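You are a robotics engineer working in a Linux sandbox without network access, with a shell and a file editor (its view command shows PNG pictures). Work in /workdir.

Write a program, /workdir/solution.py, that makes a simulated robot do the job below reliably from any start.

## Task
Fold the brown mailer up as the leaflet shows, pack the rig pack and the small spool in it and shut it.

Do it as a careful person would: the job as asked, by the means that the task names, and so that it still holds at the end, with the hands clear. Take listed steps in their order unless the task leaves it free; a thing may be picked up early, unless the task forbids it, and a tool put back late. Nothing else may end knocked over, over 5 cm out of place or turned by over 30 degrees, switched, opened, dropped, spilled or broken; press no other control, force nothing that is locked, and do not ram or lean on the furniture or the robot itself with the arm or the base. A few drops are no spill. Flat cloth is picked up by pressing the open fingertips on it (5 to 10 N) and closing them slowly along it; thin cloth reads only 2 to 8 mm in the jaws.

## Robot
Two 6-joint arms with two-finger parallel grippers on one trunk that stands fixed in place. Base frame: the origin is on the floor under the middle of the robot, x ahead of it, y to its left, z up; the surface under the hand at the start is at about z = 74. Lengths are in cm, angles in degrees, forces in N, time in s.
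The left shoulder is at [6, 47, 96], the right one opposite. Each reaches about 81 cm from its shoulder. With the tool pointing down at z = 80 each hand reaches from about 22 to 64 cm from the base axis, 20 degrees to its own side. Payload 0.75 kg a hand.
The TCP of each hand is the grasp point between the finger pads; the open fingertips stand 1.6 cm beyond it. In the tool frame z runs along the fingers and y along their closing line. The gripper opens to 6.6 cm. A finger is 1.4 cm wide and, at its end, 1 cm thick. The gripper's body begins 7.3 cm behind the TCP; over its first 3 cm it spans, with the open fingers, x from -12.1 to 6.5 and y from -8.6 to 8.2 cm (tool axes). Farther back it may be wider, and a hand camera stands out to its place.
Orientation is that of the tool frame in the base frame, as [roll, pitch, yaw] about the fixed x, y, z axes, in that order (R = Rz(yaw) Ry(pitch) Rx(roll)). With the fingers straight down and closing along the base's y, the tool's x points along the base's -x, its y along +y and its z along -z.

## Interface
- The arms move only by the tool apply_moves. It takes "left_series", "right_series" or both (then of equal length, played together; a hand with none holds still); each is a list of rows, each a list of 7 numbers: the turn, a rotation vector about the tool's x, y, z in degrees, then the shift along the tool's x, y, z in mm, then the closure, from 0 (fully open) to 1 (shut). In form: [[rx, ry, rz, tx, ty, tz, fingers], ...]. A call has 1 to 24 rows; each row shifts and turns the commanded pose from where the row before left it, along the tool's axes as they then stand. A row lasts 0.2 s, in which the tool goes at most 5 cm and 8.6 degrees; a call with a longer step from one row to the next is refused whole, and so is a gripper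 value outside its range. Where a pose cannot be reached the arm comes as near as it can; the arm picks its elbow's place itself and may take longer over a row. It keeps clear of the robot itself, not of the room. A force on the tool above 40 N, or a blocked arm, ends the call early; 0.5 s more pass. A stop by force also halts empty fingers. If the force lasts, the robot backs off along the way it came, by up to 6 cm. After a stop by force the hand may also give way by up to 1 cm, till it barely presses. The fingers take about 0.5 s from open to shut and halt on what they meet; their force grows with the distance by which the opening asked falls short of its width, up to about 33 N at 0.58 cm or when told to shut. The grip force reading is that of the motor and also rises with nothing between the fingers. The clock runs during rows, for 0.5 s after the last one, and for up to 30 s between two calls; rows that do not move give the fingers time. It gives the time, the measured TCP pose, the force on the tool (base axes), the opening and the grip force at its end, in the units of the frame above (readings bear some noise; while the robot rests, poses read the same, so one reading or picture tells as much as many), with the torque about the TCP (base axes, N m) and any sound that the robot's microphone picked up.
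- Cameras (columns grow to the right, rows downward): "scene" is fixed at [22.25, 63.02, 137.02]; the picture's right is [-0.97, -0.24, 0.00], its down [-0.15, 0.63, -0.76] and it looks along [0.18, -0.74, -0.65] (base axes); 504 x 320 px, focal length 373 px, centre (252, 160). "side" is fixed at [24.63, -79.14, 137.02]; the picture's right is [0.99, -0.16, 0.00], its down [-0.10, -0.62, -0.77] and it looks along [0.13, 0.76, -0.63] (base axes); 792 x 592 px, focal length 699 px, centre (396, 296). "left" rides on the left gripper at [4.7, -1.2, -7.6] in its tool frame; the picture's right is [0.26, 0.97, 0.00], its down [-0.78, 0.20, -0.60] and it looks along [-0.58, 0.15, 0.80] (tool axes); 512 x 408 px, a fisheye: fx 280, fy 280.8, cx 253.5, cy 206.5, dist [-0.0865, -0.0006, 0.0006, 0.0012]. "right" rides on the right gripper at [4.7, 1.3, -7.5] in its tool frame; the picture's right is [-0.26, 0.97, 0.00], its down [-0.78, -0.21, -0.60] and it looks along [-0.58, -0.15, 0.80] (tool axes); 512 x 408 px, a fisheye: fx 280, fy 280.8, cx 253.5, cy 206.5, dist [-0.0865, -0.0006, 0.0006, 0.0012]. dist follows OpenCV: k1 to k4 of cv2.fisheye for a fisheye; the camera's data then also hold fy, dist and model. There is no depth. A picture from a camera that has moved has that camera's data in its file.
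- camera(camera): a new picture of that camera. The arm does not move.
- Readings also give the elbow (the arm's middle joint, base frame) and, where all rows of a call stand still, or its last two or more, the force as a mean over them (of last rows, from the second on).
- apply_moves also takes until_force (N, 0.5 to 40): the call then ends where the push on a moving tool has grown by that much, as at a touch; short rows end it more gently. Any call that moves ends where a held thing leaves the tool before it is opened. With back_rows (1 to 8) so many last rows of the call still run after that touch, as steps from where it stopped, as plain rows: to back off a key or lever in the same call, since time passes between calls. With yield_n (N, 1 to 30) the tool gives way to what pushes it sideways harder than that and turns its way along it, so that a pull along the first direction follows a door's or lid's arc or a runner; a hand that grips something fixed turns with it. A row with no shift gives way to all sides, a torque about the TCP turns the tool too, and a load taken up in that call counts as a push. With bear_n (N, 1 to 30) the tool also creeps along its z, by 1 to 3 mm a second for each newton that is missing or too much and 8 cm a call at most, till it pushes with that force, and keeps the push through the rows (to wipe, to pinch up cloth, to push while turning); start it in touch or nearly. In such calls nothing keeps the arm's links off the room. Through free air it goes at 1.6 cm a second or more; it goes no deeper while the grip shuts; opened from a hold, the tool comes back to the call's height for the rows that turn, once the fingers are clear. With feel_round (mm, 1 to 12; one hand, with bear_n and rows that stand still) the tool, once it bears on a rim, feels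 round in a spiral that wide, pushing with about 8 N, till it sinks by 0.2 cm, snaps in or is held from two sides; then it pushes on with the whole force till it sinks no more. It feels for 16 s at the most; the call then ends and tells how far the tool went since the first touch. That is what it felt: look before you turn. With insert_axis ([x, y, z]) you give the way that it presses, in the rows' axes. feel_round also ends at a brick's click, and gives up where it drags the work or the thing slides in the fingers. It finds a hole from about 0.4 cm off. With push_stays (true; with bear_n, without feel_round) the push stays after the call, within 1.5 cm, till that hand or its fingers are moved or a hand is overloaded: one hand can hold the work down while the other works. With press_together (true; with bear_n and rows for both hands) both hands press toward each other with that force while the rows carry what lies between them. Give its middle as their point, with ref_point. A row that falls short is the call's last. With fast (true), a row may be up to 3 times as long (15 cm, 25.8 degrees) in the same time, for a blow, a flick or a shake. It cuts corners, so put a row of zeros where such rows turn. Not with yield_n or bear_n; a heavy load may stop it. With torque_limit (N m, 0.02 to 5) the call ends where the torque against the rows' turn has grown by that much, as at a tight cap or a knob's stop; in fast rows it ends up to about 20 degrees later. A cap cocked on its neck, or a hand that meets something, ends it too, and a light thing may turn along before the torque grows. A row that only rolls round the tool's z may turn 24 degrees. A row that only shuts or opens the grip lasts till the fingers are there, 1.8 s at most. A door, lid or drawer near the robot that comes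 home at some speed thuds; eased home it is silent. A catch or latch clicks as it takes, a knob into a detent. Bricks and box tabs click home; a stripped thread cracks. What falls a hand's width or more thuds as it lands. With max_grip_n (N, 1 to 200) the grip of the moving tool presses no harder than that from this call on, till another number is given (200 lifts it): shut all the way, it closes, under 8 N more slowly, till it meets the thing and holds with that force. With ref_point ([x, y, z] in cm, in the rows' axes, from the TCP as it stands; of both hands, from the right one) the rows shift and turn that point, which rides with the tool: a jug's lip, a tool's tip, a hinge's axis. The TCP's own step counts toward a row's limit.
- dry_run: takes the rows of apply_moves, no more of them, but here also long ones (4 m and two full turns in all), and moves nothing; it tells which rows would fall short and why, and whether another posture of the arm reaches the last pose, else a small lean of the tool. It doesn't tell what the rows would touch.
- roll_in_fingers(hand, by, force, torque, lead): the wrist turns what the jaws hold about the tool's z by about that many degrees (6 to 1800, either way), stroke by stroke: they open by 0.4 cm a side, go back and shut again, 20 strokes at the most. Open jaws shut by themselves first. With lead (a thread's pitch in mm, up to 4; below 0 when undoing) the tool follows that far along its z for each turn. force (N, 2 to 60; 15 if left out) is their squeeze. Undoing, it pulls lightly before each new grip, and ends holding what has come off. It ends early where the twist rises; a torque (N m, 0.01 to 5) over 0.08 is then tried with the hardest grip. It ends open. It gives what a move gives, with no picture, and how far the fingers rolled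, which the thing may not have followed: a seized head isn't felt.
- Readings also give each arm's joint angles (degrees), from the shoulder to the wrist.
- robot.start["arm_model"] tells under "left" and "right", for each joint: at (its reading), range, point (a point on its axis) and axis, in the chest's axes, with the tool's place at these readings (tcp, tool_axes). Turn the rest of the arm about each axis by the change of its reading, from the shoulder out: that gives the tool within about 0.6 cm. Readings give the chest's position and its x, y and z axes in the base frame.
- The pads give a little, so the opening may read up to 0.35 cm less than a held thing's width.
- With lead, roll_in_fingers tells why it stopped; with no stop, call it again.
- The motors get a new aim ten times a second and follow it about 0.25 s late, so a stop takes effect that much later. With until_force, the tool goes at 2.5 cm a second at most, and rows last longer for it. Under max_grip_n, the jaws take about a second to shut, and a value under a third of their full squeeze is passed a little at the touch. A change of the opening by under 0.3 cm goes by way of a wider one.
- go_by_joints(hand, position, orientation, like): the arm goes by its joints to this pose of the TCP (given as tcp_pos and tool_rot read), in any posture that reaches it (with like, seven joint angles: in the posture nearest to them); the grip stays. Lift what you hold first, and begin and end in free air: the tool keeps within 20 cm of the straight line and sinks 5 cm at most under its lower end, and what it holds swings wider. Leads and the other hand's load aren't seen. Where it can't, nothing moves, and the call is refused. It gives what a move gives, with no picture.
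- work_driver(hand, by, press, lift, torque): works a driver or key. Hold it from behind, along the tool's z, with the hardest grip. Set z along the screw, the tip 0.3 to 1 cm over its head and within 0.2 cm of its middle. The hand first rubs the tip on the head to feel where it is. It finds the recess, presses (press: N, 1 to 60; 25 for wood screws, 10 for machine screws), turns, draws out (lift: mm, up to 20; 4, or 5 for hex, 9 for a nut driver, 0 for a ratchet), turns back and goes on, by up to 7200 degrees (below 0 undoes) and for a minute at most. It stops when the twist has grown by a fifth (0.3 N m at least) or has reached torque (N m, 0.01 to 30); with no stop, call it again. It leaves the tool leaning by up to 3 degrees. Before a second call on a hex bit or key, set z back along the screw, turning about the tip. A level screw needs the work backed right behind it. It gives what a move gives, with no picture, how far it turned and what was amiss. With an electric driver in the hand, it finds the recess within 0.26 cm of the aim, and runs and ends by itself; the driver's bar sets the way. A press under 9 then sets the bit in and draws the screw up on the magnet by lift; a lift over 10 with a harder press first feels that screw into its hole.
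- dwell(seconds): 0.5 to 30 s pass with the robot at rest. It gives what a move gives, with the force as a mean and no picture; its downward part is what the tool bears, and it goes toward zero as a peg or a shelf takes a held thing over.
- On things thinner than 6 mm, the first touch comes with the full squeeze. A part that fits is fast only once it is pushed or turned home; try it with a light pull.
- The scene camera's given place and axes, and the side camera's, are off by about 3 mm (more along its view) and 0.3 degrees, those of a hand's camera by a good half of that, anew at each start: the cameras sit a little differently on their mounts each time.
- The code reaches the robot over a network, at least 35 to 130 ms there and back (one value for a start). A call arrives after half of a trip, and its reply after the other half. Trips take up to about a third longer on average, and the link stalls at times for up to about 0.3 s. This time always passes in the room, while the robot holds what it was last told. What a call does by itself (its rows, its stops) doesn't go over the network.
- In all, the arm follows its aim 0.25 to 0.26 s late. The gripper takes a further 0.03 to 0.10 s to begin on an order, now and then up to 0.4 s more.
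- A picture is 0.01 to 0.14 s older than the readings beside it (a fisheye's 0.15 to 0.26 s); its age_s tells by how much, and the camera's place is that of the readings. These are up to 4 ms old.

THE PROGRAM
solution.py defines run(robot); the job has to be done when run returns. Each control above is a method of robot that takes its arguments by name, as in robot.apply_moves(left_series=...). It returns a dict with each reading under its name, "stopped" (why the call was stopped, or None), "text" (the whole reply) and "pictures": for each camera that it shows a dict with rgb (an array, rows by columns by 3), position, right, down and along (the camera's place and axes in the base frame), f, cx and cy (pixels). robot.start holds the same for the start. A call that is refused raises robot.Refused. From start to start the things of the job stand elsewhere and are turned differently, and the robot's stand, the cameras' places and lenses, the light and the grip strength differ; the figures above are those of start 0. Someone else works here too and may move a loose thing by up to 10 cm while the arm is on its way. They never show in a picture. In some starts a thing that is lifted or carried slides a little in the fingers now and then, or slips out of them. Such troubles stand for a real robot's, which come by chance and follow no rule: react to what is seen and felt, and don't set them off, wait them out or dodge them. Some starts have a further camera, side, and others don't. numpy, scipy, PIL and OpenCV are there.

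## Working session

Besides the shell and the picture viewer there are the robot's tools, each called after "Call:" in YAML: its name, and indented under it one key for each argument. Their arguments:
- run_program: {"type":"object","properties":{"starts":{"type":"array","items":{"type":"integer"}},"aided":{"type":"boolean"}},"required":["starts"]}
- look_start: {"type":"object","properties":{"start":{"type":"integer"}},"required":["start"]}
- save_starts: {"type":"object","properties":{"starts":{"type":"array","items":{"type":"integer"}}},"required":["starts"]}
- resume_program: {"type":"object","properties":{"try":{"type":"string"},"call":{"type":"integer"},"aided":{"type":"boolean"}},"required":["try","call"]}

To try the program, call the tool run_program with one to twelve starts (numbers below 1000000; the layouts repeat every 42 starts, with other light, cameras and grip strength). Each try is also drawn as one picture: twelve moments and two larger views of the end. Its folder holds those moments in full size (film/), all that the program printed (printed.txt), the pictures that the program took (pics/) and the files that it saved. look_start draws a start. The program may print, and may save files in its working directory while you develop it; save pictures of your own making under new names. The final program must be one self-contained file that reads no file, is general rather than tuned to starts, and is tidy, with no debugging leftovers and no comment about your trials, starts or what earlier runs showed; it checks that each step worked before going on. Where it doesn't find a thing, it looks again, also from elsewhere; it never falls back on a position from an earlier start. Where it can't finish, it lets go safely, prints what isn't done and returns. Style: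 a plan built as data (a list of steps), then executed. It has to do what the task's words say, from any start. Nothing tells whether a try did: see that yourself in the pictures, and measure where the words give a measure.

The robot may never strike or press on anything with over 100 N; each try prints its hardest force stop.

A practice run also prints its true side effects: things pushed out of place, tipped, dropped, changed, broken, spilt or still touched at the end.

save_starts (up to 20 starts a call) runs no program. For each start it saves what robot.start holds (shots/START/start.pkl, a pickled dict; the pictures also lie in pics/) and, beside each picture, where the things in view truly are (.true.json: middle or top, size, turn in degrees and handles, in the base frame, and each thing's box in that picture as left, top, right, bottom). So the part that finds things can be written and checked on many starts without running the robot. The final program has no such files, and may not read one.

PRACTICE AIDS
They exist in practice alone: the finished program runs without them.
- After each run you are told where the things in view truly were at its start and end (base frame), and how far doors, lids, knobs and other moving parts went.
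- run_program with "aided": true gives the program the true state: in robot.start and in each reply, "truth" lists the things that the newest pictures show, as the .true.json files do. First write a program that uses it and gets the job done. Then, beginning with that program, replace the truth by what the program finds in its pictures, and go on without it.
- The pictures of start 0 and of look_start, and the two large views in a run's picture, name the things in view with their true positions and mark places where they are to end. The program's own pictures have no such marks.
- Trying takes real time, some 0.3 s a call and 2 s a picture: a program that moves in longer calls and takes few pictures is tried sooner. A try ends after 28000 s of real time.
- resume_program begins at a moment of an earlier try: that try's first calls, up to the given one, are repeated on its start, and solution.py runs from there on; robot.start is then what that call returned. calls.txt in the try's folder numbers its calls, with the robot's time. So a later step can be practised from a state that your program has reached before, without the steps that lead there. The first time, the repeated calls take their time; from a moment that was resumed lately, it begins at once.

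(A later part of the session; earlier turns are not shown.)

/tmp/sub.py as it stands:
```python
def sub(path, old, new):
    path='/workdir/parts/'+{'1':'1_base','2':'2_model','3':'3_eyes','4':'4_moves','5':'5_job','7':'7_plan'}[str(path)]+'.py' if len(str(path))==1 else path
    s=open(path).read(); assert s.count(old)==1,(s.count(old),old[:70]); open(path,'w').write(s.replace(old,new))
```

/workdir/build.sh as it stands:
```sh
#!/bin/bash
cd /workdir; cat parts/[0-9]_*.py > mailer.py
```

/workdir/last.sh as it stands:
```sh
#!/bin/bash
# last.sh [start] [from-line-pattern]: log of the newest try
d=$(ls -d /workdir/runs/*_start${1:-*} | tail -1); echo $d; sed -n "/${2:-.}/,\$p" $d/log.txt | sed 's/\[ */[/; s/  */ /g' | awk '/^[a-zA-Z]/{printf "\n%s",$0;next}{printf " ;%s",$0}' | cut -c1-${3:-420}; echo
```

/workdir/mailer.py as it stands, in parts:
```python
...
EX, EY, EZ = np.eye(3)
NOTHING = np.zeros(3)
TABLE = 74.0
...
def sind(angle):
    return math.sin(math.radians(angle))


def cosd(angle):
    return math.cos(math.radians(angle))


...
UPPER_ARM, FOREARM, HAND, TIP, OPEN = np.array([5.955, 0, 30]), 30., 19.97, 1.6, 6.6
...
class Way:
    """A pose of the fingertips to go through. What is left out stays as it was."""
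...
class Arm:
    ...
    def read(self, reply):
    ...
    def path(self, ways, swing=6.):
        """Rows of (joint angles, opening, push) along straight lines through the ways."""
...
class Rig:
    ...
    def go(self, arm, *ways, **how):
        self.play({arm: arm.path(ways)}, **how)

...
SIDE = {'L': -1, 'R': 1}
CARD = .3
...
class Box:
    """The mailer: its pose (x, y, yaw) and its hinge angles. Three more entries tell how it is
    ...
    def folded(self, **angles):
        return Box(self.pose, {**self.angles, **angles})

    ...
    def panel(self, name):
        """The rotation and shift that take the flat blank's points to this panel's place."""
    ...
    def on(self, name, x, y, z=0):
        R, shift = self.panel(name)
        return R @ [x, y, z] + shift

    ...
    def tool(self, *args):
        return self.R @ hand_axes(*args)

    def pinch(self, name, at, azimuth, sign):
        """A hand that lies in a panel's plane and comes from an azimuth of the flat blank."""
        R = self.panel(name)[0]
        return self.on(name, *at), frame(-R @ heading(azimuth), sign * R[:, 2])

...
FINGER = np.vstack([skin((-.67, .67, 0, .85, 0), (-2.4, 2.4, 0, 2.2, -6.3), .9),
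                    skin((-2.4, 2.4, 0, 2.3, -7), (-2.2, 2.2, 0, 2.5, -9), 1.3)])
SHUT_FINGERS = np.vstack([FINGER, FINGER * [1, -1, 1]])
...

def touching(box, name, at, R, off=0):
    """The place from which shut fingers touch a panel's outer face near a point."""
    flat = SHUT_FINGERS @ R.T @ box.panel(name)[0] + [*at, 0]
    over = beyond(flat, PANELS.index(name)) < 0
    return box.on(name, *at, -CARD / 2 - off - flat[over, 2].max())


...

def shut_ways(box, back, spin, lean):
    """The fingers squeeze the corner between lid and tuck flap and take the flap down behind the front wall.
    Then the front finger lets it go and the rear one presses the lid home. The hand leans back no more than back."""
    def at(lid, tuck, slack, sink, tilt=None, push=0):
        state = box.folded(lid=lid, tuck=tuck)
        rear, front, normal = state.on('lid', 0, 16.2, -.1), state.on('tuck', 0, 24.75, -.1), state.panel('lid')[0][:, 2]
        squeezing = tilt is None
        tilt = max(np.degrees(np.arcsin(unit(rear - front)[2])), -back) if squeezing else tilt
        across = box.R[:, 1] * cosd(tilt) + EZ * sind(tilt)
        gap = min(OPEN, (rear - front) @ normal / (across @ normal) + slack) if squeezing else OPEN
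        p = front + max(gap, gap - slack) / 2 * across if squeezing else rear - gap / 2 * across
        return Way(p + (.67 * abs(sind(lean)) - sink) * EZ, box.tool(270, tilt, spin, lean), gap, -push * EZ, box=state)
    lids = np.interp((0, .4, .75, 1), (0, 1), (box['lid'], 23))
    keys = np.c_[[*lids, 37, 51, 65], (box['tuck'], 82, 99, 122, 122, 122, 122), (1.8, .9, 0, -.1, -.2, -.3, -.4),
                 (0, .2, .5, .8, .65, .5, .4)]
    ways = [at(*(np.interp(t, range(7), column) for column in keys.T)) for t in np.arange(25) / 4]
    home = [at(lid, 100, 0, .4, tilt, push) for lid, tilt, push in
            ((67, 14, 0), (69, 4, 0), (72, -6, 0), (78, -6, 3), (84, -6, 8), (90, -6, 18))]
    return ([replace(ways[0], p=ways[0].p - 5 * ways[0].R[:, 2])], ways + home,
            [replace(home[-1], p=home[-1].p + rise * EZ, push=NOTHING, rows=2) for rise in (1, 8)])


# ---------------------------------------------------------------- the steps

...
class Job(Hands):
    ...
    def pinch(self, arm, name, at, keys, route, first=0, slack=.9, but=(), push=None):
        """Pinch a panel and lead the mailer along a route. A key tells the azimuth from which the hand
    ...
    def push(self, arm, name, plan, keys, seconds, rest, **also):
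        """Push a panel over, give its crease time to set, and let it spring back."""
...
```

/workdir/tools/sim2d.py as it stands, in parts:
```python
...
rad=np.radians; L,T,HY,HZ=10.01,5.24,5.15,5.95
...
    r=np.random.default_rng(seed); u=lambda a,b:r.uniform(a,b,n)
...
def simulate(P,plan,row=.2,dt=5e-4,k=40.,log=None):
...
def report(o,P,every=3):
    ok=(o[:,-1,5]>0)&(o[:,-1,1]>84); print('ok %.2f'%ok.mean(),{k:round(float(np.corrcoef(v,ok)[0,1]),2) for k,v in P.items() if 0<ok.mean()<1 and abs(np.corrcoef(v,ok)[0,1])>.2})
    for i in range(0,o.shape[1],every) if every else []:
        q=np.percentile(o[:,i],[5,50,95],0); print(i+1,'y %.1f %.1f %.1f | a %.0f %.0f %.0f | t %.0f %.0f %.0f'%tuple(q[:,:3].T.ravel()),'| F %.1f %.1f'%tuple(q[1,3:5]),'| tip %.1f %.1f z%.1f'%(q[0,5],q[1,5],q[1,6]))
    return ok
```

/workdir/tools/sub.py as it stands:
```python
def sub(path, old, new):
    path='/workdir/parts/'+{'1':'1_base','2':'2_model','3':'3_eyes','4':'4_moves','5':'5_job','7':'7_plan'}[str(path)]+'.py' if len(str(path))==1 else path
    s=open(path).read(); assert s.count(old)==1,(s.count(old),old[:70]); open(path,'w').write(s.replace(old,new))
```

```bash
cd /workdir && ls runs/082_start21 runs/082_start21/film | head -60; grep -n "hold_lid" runs/082_start21/log.txt | head; awk '/hold_lid/{f=1} f' runs/082_start21/log.txt | cut -c1-260 | head -90
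```

```text
runs/082_start21:
calls.txt
film
film.png
item_364.pkl
item_366.pkl
item_376.pkl
item_378.pkl
item_380.pkl
item_390.pkl
log.txt
look_033.pkl
look_037.pkl
look_041.pkl
look_051.pkl
look_055.pkl
look_062.pkl
look_066.pkl
look_075.pkl
look_079.pkl
look_086.pkl
look_090.pkl
look_097.pkl
look_101.pkl
look_108.pkl
look_112.pkl
look_119.pkl
look_126.pkl
look_134.pkl
look_144.pkl
look_148.pkl
look_155.pkl
look_163.pkl
look_170.pkl
look_176.pkl
look_183.pkl
look_188.pkl
look_195.pkl
look_200.pkl
look_207.pkl
look_213.pkl
look_220.pkl
look_225.pkl
look_246.pkl
look_251.pkl
look_267.pkl
look_272.pkl
look_277.pkl
look_285.pkl
look_289.pkl
look_297.pkl
look_304.pkl
look_309.pkl
look_316.pkl
look_321.pkl
look_328.pkl
look_334.pkl
look_348.pkl
look_353.pkl
look_358.pkl
104:hold_lid c390
hold_lid c390
    18,7.47,-1 
    @393 31.9,10.1,-91 tL=91  
    @401  lid=-7 iL=88 wR=0  
fold_wing L c403
    -20,65,180 
    @412 32.3,9.8,-92 lid=-4 wL=81 TILT4 
fold_wing L c415
    -20,65,180 
    @424  wL=84 TILT4 
fold_wing L c427
    -20,65,180 
fold_wing L c439
    -20,65,180 
fold_tuck c451
    180,55,180 
    @460 30.5,9.8,-90 lid=8 tuck=51 TILT15 <[ 1.   0.5 -0.6]back-5 lid-8>
hold_tuck c463
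    135,5.09,1 
    @466  lid=2  
    ~l w0.25/23 F-2,-1,10 tuck=51 lid=3 wL=86 tR=83 beR=89 iR=96 oR=90 back=84 tL=91 feR=89 iL=88
    ~l w0.25/23 F0,0,11 wR=7 oL=89
fold_wing R c478
    0,65,90 
    @480  wR=7 TILT1 <wR-7>
    @487 31.2,9.9,-89 lid=28 tuck=41 wR=94 TILT17 <[ 1.2 -0.1 -1.4]wR+8 lid-10>
reopen c490
    15,45 0.6 mailer
    @494  lid=5  <LOST>
    170,2.5,1 
    @506 27.2,9.9,-91 lid=-12 tuck=49 TILT28 <LOST>
    @513  lid=6  
tuck_in c516
    26,90,12 
    ~l w6.52/0 F0,0,15 tuck=22 front=84 lid=86 wR=93 wL=89 back=91
    @529 29.9,10.0,-91 back=91 lid=52 tuck=34 wL=88  <tuck+53>
reopen c531
    30,315 
    170,2.5,1 0.1 stand
    STUCK a row fell short
reopen c546
    30,315 
    170,2.5,1 0.1 stand
    STUCK a row fell short
    @560    <tR+5>
FAILED shutting the lid
end call 563 t=860 real=2046/1902
```

View /workdir/runs/082_start21/film.png

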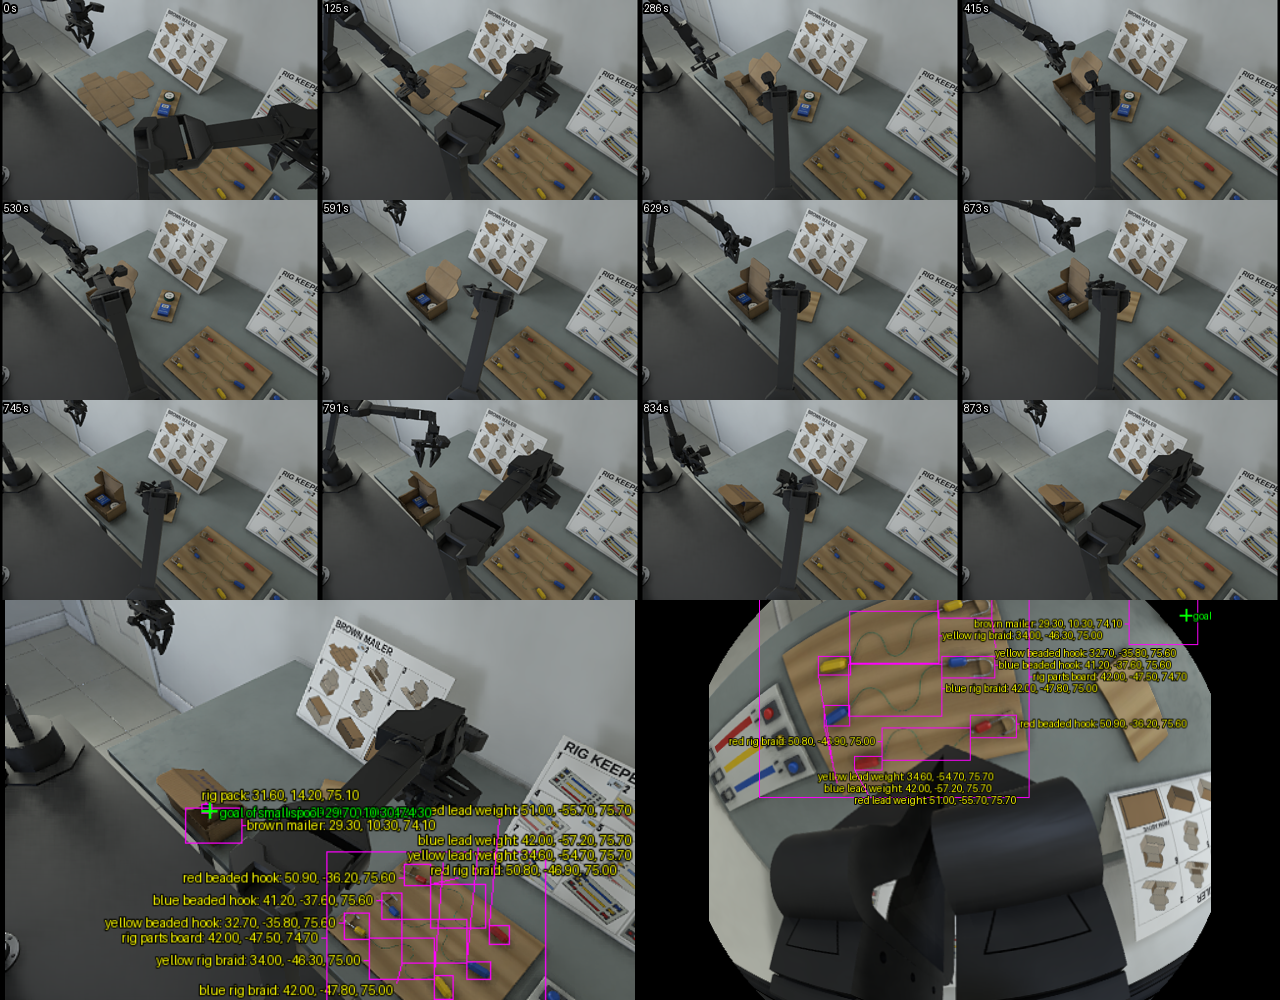

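```bash
cd /workdir && for s in 21 7 3 5; do ./last.sh $s "." 330 | awk '/^hold_lid/{exit} {print}'; done
```

```text
/workdir/runs/082_start21

survey c0 ; blank off [0.6 -0.3 -0. ] ; scene 1 [0.1 -0.2 0.2 0.2 -0.1 -0.1] rms [0.03, 0.07, 0.07, 0.07, 0.07, 0.04] ; right 6 [0.2 -0.1 -0.2 -0.8 -1.2 0.7 0. -0.2 -0. 0.1 0.2 -0.1] rms [0.06, 0.04, 0.02, 0.18, 0.11, 0.07] ; left 7 [-0.5 -0.4 -0.3 2.2 -2.2 -1.6 -0.3 0.2 -0. -0. -0. -0.2] rms [0.04, 0.07, 0.06, 0.14, 0.11, 0.11]
drag c31 ; 3,180  ; @33 34.2,15.9,-98  ; @37 35.4,18.5,-98 
ratchet back_earL c39 ; 180,0  ; stop 48 row 2 (left hand): the held thing left the tool; the commanded pose is ; @51 beL=23 
ratchet back_earL c53 ; 180,0  ; @62 35.6,17.5,-97 beL=45 
carry c64 ; 180,2.2,-1  ; stop 70 row 6 (left hand): the held thing left the tool; the commanded pose is ; @75 36.1,19.0,-83 
ratchet front c77 ; 0,0  ; @86 front=8 
ratchet front c88 ; 0,0  ; @97 37.7,19.0,-81 front=22 
ratchet front c99 ; 0,0  ; @108 front=32 
crease_front c110 ; 11.5,45,180  ; 180,15  ; @126 38.3,19.1,-82 front=89 feL=-20 feR=-20 
raise_back c131 ; 158,2.2,-1 0.5 table ; @144 36.1,16.0,-97 back=75 beL=1 
hold_back c146 ; 36,7.42,1  ; @155 back=90 
recline c158 ; 270,180  ; @170 36.7,15.7,-98 lid=-50 wR=24 
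fold_ear back_earL c173 ; 35,40,330  ; @183 lid=-47 beL=87 
fold_ear front_earL c186 ; 15,38,270  ; @195 36.5,15.5,-96 front=78 feL=77 
fold_ear front_earL c198 ; 15,38,270  ; @207 feL=90 
right_front c210 ; 150  ; @213 front=72  ; @220 front=89 
close_left c223 ; -0.4,180,8  ; stop 238 row 5 (left hand): the held thing left the tool; the commanded pose is ; stop 242 row 5 (left hand): the held thing left the tool; the commanded pose is ; @246 37.2,15.1,-97 lid=-44 iL=100 
close_left c249 ; -1.1,180,8  ; @251 iL=-0 <iL+102> ; 265 heard: click ; @267 37.7,14.6,-97 oL=90 tL=80 iL=100 TILT2 <feL-7 beL-7 iL+11>
seat L c270 ; -0.4,180,8  ; @277 tL=94 iL=85 TILT1 <feL-7 tL+6 iL-9>
tip_up c280 ; -1,180,7  ; @285 38.6,15.8,-93 wR=19  ; -1,180,7 
fold_ear back_earR c294 ; 35,25,210  ; @297 32.0,13.1,-90 tip=10 TILT9 <tL-5> ; @304 beR=93 TILT10 
fold_ear front_earR c307 ; 15,38,270  ; @316 feR=76 TILT10 
fold_ear front_earR c319 ; 15,38,270  ; @328 feR=79 TILT10 <beR-5>
close_right c331 ; -0.4,180,14  ; 346 heard: click ; @348 31.1,9.9,-92 beR=89 feR=89 oR=90 tR=79 iR=100 tip=0 
seat R c351 ; -0.4,180,14  ; @358 tR=83 iR=96 
pack rig pack c361 ; item scene [48.6 -12.4 75.8 123.3] <[ 0.7 -0.5 0. 3.3]>  ; 20,123,270,21 0.6 mailer ; item right [48.1 -12.6 75.8 121.7] <[ 0.2 -0.7 0. 1.7]>  ; inhand [0.4 -0.1 0. ] true [-0.1 0.1 -0.5] ; item right [31.6 13.9 75.8 -1.8] <[ 0.6 -0.2 0.7 -0.8]> inbox [-4.2 -0.3 1.1]
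pack small spool c376 ; item scene [56.6 -7.7 75.8 0. ] <[ 0.7 -0.5 0. 0. ]>  ; 20,140,270,15 0.6 mailer ; item right [56.4 -7.7 75.8 855. ] <[ 0.5 -0.5 0. 0. ]>  ; @384 31.6,10.0,-93 front=85 back=86  ; inhand [0.3 -0.2 0. ] true [ 0. 0.1 -0.4] ; item right [31.6 6.1 75.8 -0. ] <[ 0.3 -0.3 0.7 0. ]> inbox [ 3.6 -0.1 1.1]
/workdir/runs/082_start7

survey c0 ; blank off [0.1 -0.5 0. ] ; scene 1 [-0. 0.3 0.5 -0.2 -0.1 -0.1] rms [0.01, 0.04, 0.06, 0.06, 0.04, 0.03] ; right 7 [-0.2 -0.3 -0.1 1.1 0.2 0.3 0.1 -0.9 -0.1 -0.1 0.2 -0. ] rms [0.12, 0.09, 0.09, 0.18, 0.22, 0.16] ; left 7 [-0.4 0. 0.1 0.7 1.7 0.5 0.5 -0.5 -0. 0. -0. 0.1] rms [0.05, 0.05, 0.04, 0.18, 0.11, 0.12] ; sid
drag c30 ; 3,180  ; @32 33.2,12.6,-73  ; @36 34.9,16.4,-75 
ratchet back_earL c38 ; 180,0  ; @48 35.4,15.4,-76 beL=22 
ratchet back_earL c50 ; 180,0  ; @60 beL=41 
carry c62 ; 180,2.2,-1 0.4 table ; @71 35.9,18.4,-83 beL=44 
ratchet front c73 ; 0,0  ; @83 36.6,18.2,-83 front=11 
ratchet front c85 ; 0,0  ; @95 38.0,18.2,-83 front=20 
ratchet front c97 ; 0,0  ; @107 39.5,18.1,-83 front=28 
crease_front c109 ; 11.5,45,180  ; 150,15  ; @125 front=87 feL=-12 feR=-12 
carry c130 ; 180,2.2,-1 0.5 table ; @139 35.5,18.4,-82 
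raise_back c141 ; 158,2.2,-1 0.4 table ; @156 36.8,15.5,-93 back=71 beL=3 
hold_back c158 ; 30,6.93,1  ; @167 back=90 
recline c170 ; 270,180  ; @182 lid=-80 wR=35 
fold_ear back_earL c185 ; 35,40,330  ; @195 beL=90 <beL-8>
fold_ear front_earL c198 ; 15,38,180  ; @207 front=78 feL=79 <beL+20>
fold_ear front_earL c210 ; 15,38,180  ; @219 feL=89 
right_front c222 ; 60  ; @232 front=87 
close_left c235 ; -1.1,180,8  ; 248 heard: click ; @250 36.3,15.1,-91 oL=90 tL=81 iL=99 TILT1 
seat L c253 ; -0.4,180,8  ; @260 tL=92 iL=87 <feL-7 beL-6 tL+6 iL-7>
tip_up c263 ; -1,0,7  ; @269 35.1,14.8,-86 lid=-47 wR=17 <wR+16> ; -1,0,7 
fold_ear back_earR c278 ; 35,25,210  ; @281 32.0,13.4,-90 tip=10 TILT9  ; @288 beR=88 TILT9 
fold_ear front_earR c291 ; 15,38,270  ; @300 feR=85 TILT9 <feR+7>
close_right c303 ; -0.4,180,14 0.7 things ; 315 heard: click ; @317 31.3,10.3,-93 feR=89 oR=90 tR=80 iR=99 tip=0 <iR+14 tR-13>
seat R c320 ; -0.4,180,14  ; @327 tR=95 iR=84 
pack rig pack c330 ; item right [37.8 -23.2 75.8 78. ] <[-0.1 -0.8 0. 2. ]>  ; 20,78,270,21 0.0 joints ; item right [38. -23. 75.8 77.5] <[ 0.1 -0.6 0. 1.5]>  ; inhand [-0.1 -0.1 0. ] true [-0.4 -0.1 -0. ] ; item right [31.4 13.7 75.8 0.4] <[ 0. -0.5 0.7 2.4]> inbox [-4. -0. 1.1]
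pack small spool c345 ; item scene [28.8 -20.9 75.8 540. ] <[ 0. -0.7 0. 0. ]>  ; 20,160,90,-8  ; item right [28.6 -21.2 75.8 -540. ] <[-0.2 -1. 0. 0. ]>  ; @354 front=84 back=84  ; inhand [0.3 -0.1 0. ] true [ 0.2 -0.1 -0.2] ; item right [31.1 6.6 75.8 -480. ] <[ 0.1 -0.4 0.7 0. ]> inbox [ 3.2 -0.2 1.1]
/workdir/runs/082_start3

survey c0 ; blank off [0.2 0.7 0. ] ; scene 1 [0. -0.1 0.3 0.2 0. -0.1] rms [0.04, 0.11, 0.1, 0.07, 0.04, 0.03] ; right 7 [-0.3 -0. -0.2 1.4 -1.3 4.2 0. 0.5 -0.2 -0.4 0. -0. ] rms [0.29, 1.15, 0.39, 2.24, 0.65, 0.24] ; left 7 [-0.3 -0.3 0.3 -0.9 0.2 0.1 0.2 0.4 -0.1 -0.1 0.1 0. ] rms [0.05, 0.04, 0.03, 0.12, 0.1, 0.1] ; side 1 [
drag c30 ; 3,180  ; @32 42.4,10.0,-62  ; @36 37.5,15.4,-71 
drag c38 ; -5,180  ; @44 36.3,18.6,-78 
ratchet back_earL c46 ; 180,0  ; @56 36.6,17.9,-79 beL=22 
ratchet back_earL c58 ; 180,0  ; @68 beL=40 
ratchet front c70 ; 0,0  ; stop 78 row 7 (left hand): 40 N  ; STUCK  ; @81 front=8 
ratchet front c83 ; 0,0  ; @95 37.5,17.3,-79 front=22 
ratchet front c97 ; 0,0  ; @106 38.3,17.3,-78 front=30 
crease_front c108 ; 11.5,35,180  ; 30,15  ; @124 front=88 feL=-14 feR=-14 
carry c129 ; 180,2.2,-1 0.3 table ; @132 38.7,17.7,-79  ; @139 36.0,19.1,-83 beL=43 
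raise_back c141 ; 144,2.2,1 0.3 table ; @154 36.2,15.7,-96 back=75 beL=0 
hold_back c156 ; 44,8.34,-1  ; @165 36.5,16.6,-97 back=90 
recline c168 ; 235,210  ; @178 36.5,16.1,-95 tuck=-41 <lid-17 tuck+41>
recline c181 ; 235,210  ; stop 187 row 11 (left hand): 43 N  ; STUCK  ; @189 40.2,17.8,-120 back=67 tuck=-54 wR=7 <back+20 lid-33 tuck+18>
raise_back c192 ; -99.0 joints ; STUCK the left arm has no room for the joints
hold_back c198 ; 30,6.93,1  ; @208 back=90 
recline c211 ; 235,240  ; @222 39.8,18.1,-118 lid=-45 
fold_ear back_earL c225 ; 35,40,330  ; @235 40.3,18.0,-121 beL=83 
fold_ear front_earL c238 ; 15,38,0  ; @247 40.0,17.9,-119 front=78 feL=71 
fold_ear front_earL c250 ; 15,38,0  ; @259 feL=83 
right_front c262 ; 300  ; @264 front=81  ; @271 front=88 
close_left c274 ; -0.4,180,8  ; 287 heard: click ; @289 beL=90 feL=89 oL=90 tL=79 iL=100 TILT1 <tL-9 iL+14>
seat L c292 ; -0.4,180,8  ; @299 tL=90 iL=89 <tL-5 iL+5>
tip_up c302 ; -1,180,7 
fold_ear back_earR c312 ; 35,25,210  ; @315 32.1,13.4,-90 tip=10 TILT9  ; @322 beR=83 TILT9 
fold_ear front_earR c325 ; 15,38,270  ; @334 feR=72 TILT9 <feR-72 beR-6>
fold_ear front_earR c337 ; 15,38,270  ; @346 feR=90 TILT9 <feR-18>
close_right c349 ; -0.4,180,8  ; 364 heard: click ; @366 31.6,9.9,-92 beR=89 oR=90 tR=81 iR=98 tip=0 
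seat R c369 ; -0.4,180,8  ; @376 tR=94 iR=86 <iR-8 tR+6>
pack rig pack c379 ; item scene [48.9 -24.5 75.8 11.2] <[0.1 0.5 0. 1.2]>  ; 20,11.2,90,-21 0.6 mailer ; item right [49.2 -24.3 75.8 9.8] <[ 0.4 0.7 0. -0.2]>  ; @388 lid=-48  ; inhand [-0.1 -0.1 0. ] true [-0.1 -0.3 0.1] ; item right [31.2 12.7 75.8 -4.3] <[ 0.3 0.7 0.7 -1.3]> inbox [-2.1 -0.7 1.1]
pack small spool c394 ; item scene [50.7 -33.7 75.8 0. ] <[0.2 0.4 0. 0. ]>  ; 20,320,90,0  ; item right [50.8 -33.4 75.8 -915. ] <[0.3 0.7 0. 0. ]>  ; @402 front=84 back=83 tR=90 iR=90  ; inhand [-0.1 -0.1 0. ] true [-0.3 -0.2 0.3] ; item right [30.6 6.1 75.8 465. ] <[0.3 0.9 0.7 0. ]> inbox [ 4.7 -0.7 1.1]
/workdir/runs/082_start5

survey c0 ; blank off [0.3 -0.6 0. ] ; scene 1 [0. -0.1 0.3 -0.3 -0.2 -0.1] rms [0.0, 0.0, 0.0, 0.02, 0.02, 0.01] ; right 7 [0.3 0.4 0. -3.2 0.9 0.8 0.1 -0.2 -0. -0.1 -0.1 -0.1] rms [0.21, 0.12, 0.11, 0.39, 0.43, 0.15] ; left 7 [-0.8 -0.3 -0.5 3.5 -0.8 -0.8 -0.3 -0. -0.2 -0.4 -0. 0.1] rms [0.05, 0.05, 0.05, 0.12, 0.06, 0.09] ; s
ratchet back_earL c30 ; 180,0  ; @32 36.9,16.1,-69  ; @40 37.3,15.4,-69 beL=23 
ratchet back_earL c42 ; 180,0  ; @52 beL=41 
carry c54 ; 180,2.2,-1 0.4 table ; @63 36.0,18.5,-82 beL=44 
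ratchet front c65 ; 0,0  ; @74 front=6 
ratchet front c76 ; 0,0  ; @86 front=17 
ratchet front c88 ; 0,0  ; @98 37.2,18.2,-81 front=25 
ratchet front c100 ; 0,0  ; @110 38.4,18.1,-81 
crease_front c112 ; 11.5,35,180  ; 150,15  ; @128 <feL-5>
crease_front c133 ; 11.5,35,180  ; 150,15  ; @149 <feL-5>
crease_front c154 ; 11.5,35,180  ; @156 38.6,18.6,-82  ; 150,15 
crease_front c175 ; 11.5,35,180  ; 150,15 
FAILED folding the front wall up
end call 196 t=296 real=580/536
```

```bash
cd /workdir && for d in 081_start21 081_start5 082_start7 082_start3; do echo $d; sed -n "/^hold_lid/,\$p" runs/$d/log.txt | sed 's/\[ */[/; s/  */ /g' | awk '/^[a-zA-Z]/{printf "\n%s",$0;next}{printf " ;%s",$0}' | cut -c1-380 | head -9; echo; done; cat tools/sim2d.py; cat /tmp/p4.py
```

```text
081_start21

hold_lid c335 ; 18,7.47,1  ; @337 tL=92  ; @343 lid=-9 iL=87 wR=0 <tL-8>
fold_wing L c345 ; -20,65,180  ; @347 <tL-6> ; @354 32.5,9.7,-93 tR=92 wL=82 TILT1 <tL-6>
fold_wing L c357 ; -20,65,180  ; @359 iR=87 <tL-6> ; @366 lid=-12 wL=88 <tL-6>
fold_tuck c369 ; 180,55,180  ; @371 <tL-7> ; @378 31.9,9.4,-90 lid=-8 tuck=60 <tL-7>
hold_tuck c381 ; 135,4.53,1  ; @383 <tL-8> ; @390 tuck=64 
fold_wing R c394 ; 0,65,270  ; @396 wR=7  ; @403 28.1,11.7,-88 lid=-32 tuck=82 wR=78 TILT2 
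fold_wing R c406 ; 0,65,270  ; @415 wR=100 TILT2 
tuck_in c418 ; 15,270  ; @421 tuck=60 <tuck+20> ; 3,90  ; @428 27.2,11.9,-93 lid=-28  ; stop 432 row 24 (left hand): the held thing left the tool; the commanded pose i ; ~l w3.31/2 F-1,-1,1 tuck=106 lid=70 beR=89 back=85 wR=100 tR=92 iR=88 front=84 oR=90 wL=88 tL=92 iL=88 ; stop 434 row 5 (left hand): the held thing left the tool; the commanded pose is ; @437 28.3,11.8,-96 lid=

081_start5

hold_lid c337 ; 18,7.47,1  ; @339 front=84 back=84 lid=-44 tL=92 <tR-5> ; @345 lid=-9 iL=87 wR=0 
fold_wing L c347 ; -20,65,180  ; @349 <tL-6> ; @356 wL=87 TILT1 <tL-5 wL-6>
fold_tuck c359 ; 180,55,180  ; @368 30.6,10.5,-91 tuck=59 TILT2 
hold_tuck c371 ; 135,4.53,1  ; @373 TILT2 <tL-5> ; @380 tuck=66 TILT2 
fold_wing R c384 ; 0,65,270  ; @386 wR=8 <wL-6 wR-8> ; @393 26.6,11.8,-90 lid=-34 tuck=84 wR=100 TILT1 <wR-68 lid+23 tuck-14>
tuck_in c396 ; 15,270  ; @399 lid=-31 tuck=59 <lid-5 tuck+21> ; 3,90  ; @406 25.5,12.1,-96 lid=-27  ; 3,90  ; stop 415 row 22 (left hand): 45 N  ; ~l w3.60/1 F-1,-2,7 tuck=68 front=91 back=83 lid=84 beR=89 wR=99 tR=90 iR=89 oR=90 feL=89 wL=89 tL=90 iL=89 ; STUCK  ; @419 27.6,10.8,-100 front=91 lid=44 
tuck_in c422 ; 45,270  ; 3,90  ; @438 28.5,10.7,-101 back=90 lid=48 
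FAILED shutting the lid

082_start7

hold_lid c360 ; 18,7.47,-1  ; @362 tR=91 iR=88  ; @370 31.3,10.0,-91 lid=-7 wR=0 TILT1 
fold_wing L c372 ; -20,65,180  ; @374 TILT1 <tR-7> ; @381 wL=81 TILT3 <tR-6>
fold_wing L c384 ; -20,65,180  ; @386 TILT3 <tR-7> ; @393 lid=-5 TILT3 <tR-7>
fold_wing L c396 ; -20,65,180  ; @398 TILT3 <tR-7> ; @405 TILT4 <tR-6>
fold_wing L c408 ; -20,65,180  ; @410 TILT4 <tR-7> ; @417 wL=83 TILT4 <tR-6>
FAILED folding the left wing and the tuck flap
end call 420 t=606 real=1462/1362

082_start3

hold_lid c408 ; 18,7.47,-1  ; @410 30.8,9.8,-93  ; @418 lid=-9 wR=0 
fold_wing L c420 ; -20,65,180  ; @429 wL=82 TILT2 
fold_wing L c432 ; -20,65,180  ; @441 lid=-6 TILT3 
fold_wing L c444 ; -20,65,180 
fold_wing L c456 ; -20,65,180  ; @465 TILT5 <tuck-5>
FAILED folding the left wing and the tuck flap
end call 468 t=701 real=1689/1563

"2D quasi-static batch model of the lid closure: dofs box y, lid a, tuck t, hand dy dz"
import numpy as np
rad=np.radians; L,T,HY,HZ=10.01,5.24,5.15,5.95
d=lambda ang:np.stack([-np.sin(ang),np.cos(ang)],-1)
cr=lambda r,f:r[...,0]*f[...,1]-r[...,1]*f[...,0]
perp=lambda v:np.stack([-v[...,1],v[...,0]],-1)
def params(n,seed=0,lid=(-30,-15),prop=99):
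    r=np.random.default_rng(seed); u=lambda a,b:r.uniform(a,b,n)
    return dict(muf=u(.4,.9),mut=u(.35,.6),W=u(.6,1.2),kl=u(.28,.5),kt=u(.27,.45),dy=u(-.5,.5),dz=u(-.4,.4),dtilt=u(-2,2),a0=u(*lid),t0=u(56,68),ea=u(-6,6),et=u(-10,10),prop=u(0,.9)+prop,wall=u(-5.5,-5.0))
def simulate(P,plan,row=.2,dt=5e-4,k=40.,log=None):
    "plan(a,t)-> rows of (y,z,tilt,gap,push); tilt>0: wrist to the front"
    n=len(P['W']); rows=np.array([plan(a,t) for a,t in zip(P['a0']+P['ea'],P['t0']+P['et'])])
    y=np.zeros(n); a=rad(P['a0']); t=rad(P['t0']); ra,rt=a.copy(),t.copy(); h=np.zeros((n,2)); H0=np.array([HY,HZ])
    ta,tt=ra.copy(),rt.copy(); ra0=ra.copy(); st=np.zeros((n,16)); sy=np.zeros(n); tmax=rt/.635+rad(15); out=[]; m=int(row/dt)
    for i in range(1,rows.shape[1]):
      prev=None
      for j in range(m):
        c=rows[:,i-1]+(rows[:,i]-rows[:,i-1])*(j+1)/m
        tilt=rad(c[:,2]+P['dtilt']); up=d(tilt); bk=-perp(up); p=c[:,:2]+np.c_[P['dy'],P['dz']]+h; g=c[:,3:4]/2
        H=H0+np.c_[y,0*y]; ul,ut=d(a),d(a+t); A=H+L*ul; E=A+T*ut; Wl=np.c_[y+P['wall']-.15,np.full(n,HZ-.15)]
        ri,fi=p+g*bk,p-g*bk; ro,fo=ri+.85*bk,fi-.85*bk; dn=np.tile([0,-1.],(n,1))
        # point, segment start, direction, length, owner of point, owner of segment (0 box 1 lid 2 tuck 3 hand)
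        C=[(ri,H,ul,L,3,1),(ro,H,ul,L,3,1),(fi,H,ul,L,3,1),(ri,A,ut,T,3,2),(fi,A,ut,T,3,2),(fo,A,ut,T,3,2),(A,ri,up,7,1,3),(A,fi,up,7,1,3),(E,fi,up,7,2,3),
           (E,Wl,dn,5.6,2,0),(Wl,A,ut,T,0,2),(Wl,fo,d(tilt+.21),6,0,3),(Wl,fi,-bk,.85,0,3),(fi,Wl,dn,5.6,3,0),(A,ri,bk,.85,1,3),(E,fi,-bk,.85,2,3)]
        pt,s0,u=(np.stack([x[q] for x in C],1) for q in range(3)); ln,op,os=(np.array([x[q] for x in C]) for q in(3,4,5))
        s=((pt-s0)*u).sum(-1); sc=np.clip(s,0,ln); v=pt-s0-sc[...,None]*u; dist=np.sqrt((v*v).sum(-1))+1e-9; nrm=v/dist[...,None]
        pen=np.maximum(.3-dist,0); N=k*pen*(1+pen/.03*pen/.3); tg=perp(nrm)
        ds=0 if prev is None else (s-prev)*(u*tg).sum(-1); prev=s
        mu=np.where((op==3)|(os==3),P['muf'][:,None],.45); st=np.clip(st-k*ds,-mu*N,mu*N); F=N[...,None]*nrm+st[...,None]*tg
        share=lambda test:(test(op)*1.-test(os))[None]
        Fb=(F*share(lambda o:o<3)[...,None]).sum(1); Ma=(cr(pt-H[:,None],F)*share(lambda o:(o==1)|(o==2))).sum(1); Mt=(cr(pt-A[:,None],F)*share(lambda o:o==2)).sum(1)
        ta=np.maximum(ta,ra0+.635*(a-ra0-rad(15))); ra+=(ta-ra)*dt/1.2; tmax=np.maximum(tmax,t); rt+=(.635*(tmax-rad(15))-rt)*dt/1.2
        Ma=Ma-P['kl']*57.3*(a-ra)-800*np.maximum(a-rad(91),0); Mt=Mt-P['kt']*57.3*(t-rt); Ma=np.sign(Ma)*np.maximum(abs(Ma)-1,0); Mt=np.sign(Mt)*np.maximum(abs(Mt)-1,0)
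        Fb[:,0]-=5*np.maximum(y-P["prop"],0); lim=P['mut']*np.maximum(P['W']-Fb[:,1],0); y=y+dt*np.sign(Fb[:,0])*np.maximum(abs(Fb[:,0])-lim,0)/.12
        a=a+dt*Ma/6; t=t+dt*Mt/1.2; h=h+dt*(-Fb-np.c_[5*np.maximum(y-P["prop"],0),0*y]-[6,8]*h-np.c_[0*y,c[:,4]])/.5
      out.append(np.c_[y,np.degrees(a),np.degrees(t),Fb,E[:,0]-Wl[:,0],E[:,1]])
    return np.stack(out,1)
def report(o,P,every=3):
    ok=(o[:,-1,5]>0)&(o[:,-1,1]>84); print('ok %.2f'%ok.mean(),{k:round(float(np.corrcoef(v,ok)[0,1]),2) for k,v in P.items() if 0<ok.mean()<1 and abs(np.corrcoef(v,ok)[0,1])>.2})
    for i in range(0,o.shape[1],every) if every else []:
        q=np.percentile(o[:,i],[5,50,95],0); print(i+1,'y %.1f %.1f %.1f | a %.0f %.0f %.0f | t %.0f %.0f %.0f'%tuple(q[:,:3].T.ravel()),'| F %.1f %.1f'%tuple(q[1,3:5]),'| tip %.1f %.1f z%.1f'%(q[0,5],q[1,5],q[1,6]))
    return ok
import sys; sys.path[:0]=['/workdir/tools','/workdir']
import sim2d; from sim2d import params,simulate,report
from mailer import *
np.set_printoptions(precision=1,suppress=True,linewidth=200)
back=float(sys.argv[2]); dz=float(sys.argv[3])
def plan(a,t):
    b=Box((0,0,0),dict(back=90,front=90,lid=a,tuck=t)); A,B,_=shut_ways(b,back,90,0); ws=[A[0],replace(A[0],p=(A[0].p+B[0].p)/2)]+B+B[-1:]*2
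    return [[w.p[1],w.p[2]-TABLE+dz+.15*w.R[2,2]*0,np.degrees(np.arcsin(w.R[1,2])),w.gap+.3,-w.push[2]*.5] for w in ws]
P=params(300,5,eval(sys.argv[1])); o=simulate(P,plan,dt=5e-4)[:,:31]; o[:,-1,1]+=12; print(sys.argv[1:],end=' '); report(o,P,int(sys.argv[4])); print('   tmax',np.percentile(o[:,:,2].max(1),[5,50,95]))
```

```bash
cd /workdir
cat > /tmp/e.py <<'E'
from sub import sub
import re
sub(2,'''def touching(box, name, at, R, off=0):
    """The place from which shut fingers touch a panel's outer face near a point."""
    flat = SHUT_FINGERS @ R.T''','''def touching(box, name, at, R, off=0, fingers=SHUT_FINGERS):
    """The place from which fingers touch a panel's outer face near a point."""
    flat = fingers @ R.T''')
s=open('parts/5_job.py').read()
a=s.index('def shut_ways'); b=s.index('# ---------------------------------------------------------------- the steps')
s=s[:a]+'''def clasp(box, name, point, R, slack=OPEN, off=0):
    """One finger touches a flap of the lid near a point; the other keeps some slack behind the lid."""
    normal = box.panel('lid')[0][:, 2]
    sign = np.sign(R[:, 1] @ normal)
    ahead, tip = sign * R[:, 1], touching(box, name, point, R, off, FINGER * [1, sign, 1])
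    gap = min(OPEN, max((tip - box.on('lid', 0, 16, -CARD / 2)) @ normal, 0) / (ahead @ normal) + slack)
    return Way(tip - gap / 2 * ahead, R, gap, box=box)


def wing_ways(box, side, slope, sign, top):
    """One finger brings a wing round, and the jaws squeeze it against the lid. Then they let it go."""
    name, azimuth = 'wing' + side, 90 - SIDE[side] * (90 - slope)
    R = box.pinch('lid', (0, 0), azimuth, sign)[1]
    at = lambda angle, *more: clasp(box.folded(**{name: angle}), name, (SIDE[side] * 11.5, 16.7), R, *more)
    first, last = at(box[name], OPEN, 1.3), at(95, OPEN, .8)
    return ([replace(first, p=first.p - 3 * R[:, 2]), first] + [at(angle) for angle in np.linspace(min(box[name], 120), 125, 12)] +
            [at(angle, slack) for angle, slack in zip(np.linspace(130, top, 6), (2, 1.2, .6, .3, 0, 0))],
            [at(angle, slack) for angle, slack in ((145, .5), (130, 1.5), (115, 2))] + [last, replace(last, p=last.p - 3 * R[:, 2])])


def shut_ways(box, spin, lean, deeper=0):
    """One finger curls the tuck flap over, and the jaws clamp the corner between it and the lid. They take the flap
    down behind the front wall. Then the front finger lets it go and the rear one presses the lid home."""
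    def at(lid, tuck, tilt, slack=OPEN, off=0):
        return clasp(box.folded(lid=lid, tuck=tuck), 'tuck', (-1.5, 24.75), box.tool(270, tilt, spin, lean), slack, off)

    def pressing(lid, tilt, push):
        state, across = box.folded(lid=lid, tuck=100), box.R[:, 1] * cosd(tilt) + EZ * sind(tilt)
        p = state.on('lid', -1.5, 16.2, -.1) - OPEN / 2 * across + (.67 * abs(sind(lean)) - .4) * EZ
        return Way(p, box.tool(270, tilt, spin, lean), OPEN, -push * EZ, box=state)
    lid, top = box['lid'], SQ + deeper
    first = at(lid, box['tuck'], -18, OPEN, 1.5)
    keys = np.array([(lid, 108, -18, 0), (lid + 6, top, -14, -.2), (37, top, -3, -.3), (51, top, 11, -.4), (65, top, 25, -.5)])
    home = [pressing(*key) for key in ((67, 14, 0), (69, 4, 0), (72, -6, 0), (78, -6, 3), (84, -6, 8), (90, -6, 18))]
    return ([replace(first, p=first.p - 4 * first.R[:, 2]), first] +
            [at(lid, tuck, -18) for tuck in np.linspace(box['tuck'], 100, 10)] + [at(lid, 104, -18, .8), at(*keys[0])],
            [at(*(np.interp(t, range(5), column) for column in keys.T)) for t in np.arange(1, 17) / 4], home,
            [replace(home[-1], p=home[-1].p + rise * EZ, push=NOTHING, rows=2) for rise in (1, 8)])
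SQ=126


'''+s[b:]
open('parts/5_job.py','w').write(s)
s=open('tools/sim2d.py').read()
s=s.replace("def simulate(P,plan,row=.2,dt=5e-4,k=40.,log=None):","def simulate(P,plan,row=.2,dt=5e-4,k=40.,log=None,hold=0):")
s=s.replace("ta,tt=ra.copy(),rt.copy(); ra0=ra.copy();","ra=.635*(ra-rad(15)) if hold else ra; ta,tt=ra.copy(),rt.copy(); ra0=0*ra if hold else ra.copy();")
s=s.replace("y=y+dt*np.sign","y=y+(i>hold)*dt*np.sign").replace("a=a+dt*Ma/6","a=a+(i>hold)*dt*Ma/6")
open('tools/sim2d.py','w').write(s)
E
PYTHONPATH=tools python /tmp/e.py && ./build.sh
cat > tools/p5.py <<'E'
import sys; sys.path[:0]=['/workdir/tools','/workdir']
import sim2d,mailer; from sim2d import params,simulate,report
from mailer import *
np.set_printoptions(precision=1,suppress=True,linewidth=200)
lid,W,mailer.SQ,every=map(float,sys.argv[1:5]); dz=float(sys.argv[5]) if len(sys.argv)>5 else 0
def plan(a,t):
    b=Box((0,0,0),dict(back=90,front=90,lid=a,tuck=60)); A,B,C,_=shut_ways(b,90,0); ws=A[1:]+A[-1:]*6+B+C+C[-1:]*2
    return [[w.p[1],w.p[2]-TABLE+dz,np.degrees(np.arcsin(w.R[1,2])),w.gap+.3,-(w.push[2] if w.push is not None else 0)*.5] for w in ws]
P=params(200,5,(lid-3,lid+3)); P['ea']*=.5; P['t0']=P['t0']*0+45; P['W']+=W
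o=simulate(P,plan,dt=5e-4,hold=14)[:,:40]; o[:,-1,1]+=12; print(sys.argv[1:],end=' '); report(o,P,int(every)); print('   tmax',np.percentile(o[:,:,2].max(1),[5,50,95]))
E
export OMP_NUM_THREADS=1; (python tools/p5.py 18 0 126 2 > /tmp/a.txt & python tools/p5.py 18 12 126 0 > /tmp/b.txt; wait); cat /tmp/a.txt /tmp/b.txt
```

```text
['18', '0', '126', '2'] ok 0.70 {'kl': 0.23, 'kt': -0.27, 'dz': 0.32}
1 y 0.0 0.0 0.0 | a 15 17 21 | t 42 58 63 | F 0.3 -1.9 | tip 1.9 2.5 z16.8
3 y 0.0 0.0 0.0 | a 15 17 21 | t 43 65 70 | F 0.3 -2.2 | tip 1.8 2.4 z16.1
5 y 0.0 0.0 0.0 | a 15 17 21 | t 43 72 77 | F 0.6 -2.8 | tip 1.8 2.3 z15.5
7 y 0.0 0.0 0.0 | a 15 17 21 | t 43 80 84 | F 1.1 -3.3 | tip 1.9 2.4 z14.8
9 y 0.0 0.0 0.0 | a 15 17 21 | t 43 87 91 | F 1.7 -3.8 | tip 2.0 2.5 z14.2
11 y 0.0 0.0 0.0 | a 15 17 21 | t 43 93 99 | F 2.3 -4.0 | tip 2.2 2.7 z13.6
13 y 0.0 0.0 0.0 | a 15 17 21 | t 43 99 104 | F 1.1 -3.8 | tip 2.3 2.9 z13.2
15 y -0.5 0.0 0.2 | a 15 18 22 | t 43 99 103 | F 1.2 -3.6 | tip 2.2 2.8 z13.1
17 y -0.7 0.0 0.5 | a 14 18 23 | t 43 98 103 | F 1.2 -3.5 | tip 1.9 2.8 z13.1
19 y -0.8 0.0 0.8 | a 14 19 24 | t 43 100 106 | F 1.4 -5.3 | tip 1.8 2.7 z12.7
21 y -1.0 0.0 0.8 | a 15 22 28 | t 43 105 112 | F 1.7 -7.4 | tip 1.7 2.7 z12.0
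23 y -1.3 0.0 0.8 | a 16 26 32 | t 43 108 116 | F 1.9 -8.1 | tip 1.4 2.4 z11.2
25 y -1.8 0.0 0.8 | a 16 33 39 | t 43 108 117 | F 2.5 -8.0 | tip 0.4 1.8 z10.2
27 y -2.4 0.0 1.0 | a 16 40 49 | t 43 108 118 | F 2.9 -7.6 | tip -0.7 1.4 z9.2
29 y -3.0 0.0 1.3 | a 16 47 57 | t 43 108 118 | F 2.9 -6.6 | tip -1.6 1.1 z8.0
31 y -3.6 0.1 1.7 | a 16 55 64 | t 43 108 118 | F 2.8 -5.7 | tip -2.3 0.9 z6.7
33 y -4.1 0.3 1.9 | a 17 62 71 | t 43 108 119 | F 2.6 -5.1 | tip -2.5 0.9 z5.5
35 y -4.5 0.4 2.1 | a 13 67 74 | t 43 100 104 | F 1.0 -5.6 | tip -3.3 0.2 z4.8
37 y -4.8 0.4 2.1 | a 10 72 79 | t 42 98 103 | F 0.9 -5.4 | tip -3.3 0.2 z4.0
39 y -5.3 0.4 2.1 | a 7 86 91 | t 42 88 94 | F 1.3 -5.7 | tip -3.3 0.3 z1.4
   tmax [ 42.6 109.5 119.2]
['18', '12', '126', '0'] ok 0.83 {'dy': 0.3, 'dz': 0.45, 'wall': -0.21}
   tmax [ 42.6 112.1 120.7]
numpy/lib/_function_base_impl.py:3065: RuntimeWarning: invalid value encountered in divide
  c /= stddev[:, None]
numpy/lib/_function_base_impl.py:3066: RuntimeWarning: invalid value encountered in divide
  c /= stddev[None, :]
numpy/lib/_function_base_impl.py:3065: RuntimeWarning: invalid value encountered in divide
  c /= stddev[:, None]
numpy/lib/_function_base_impl.py:3066: RuntimeWarning: invalid value encountered in divide
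  c /= stddev[None, :]
```

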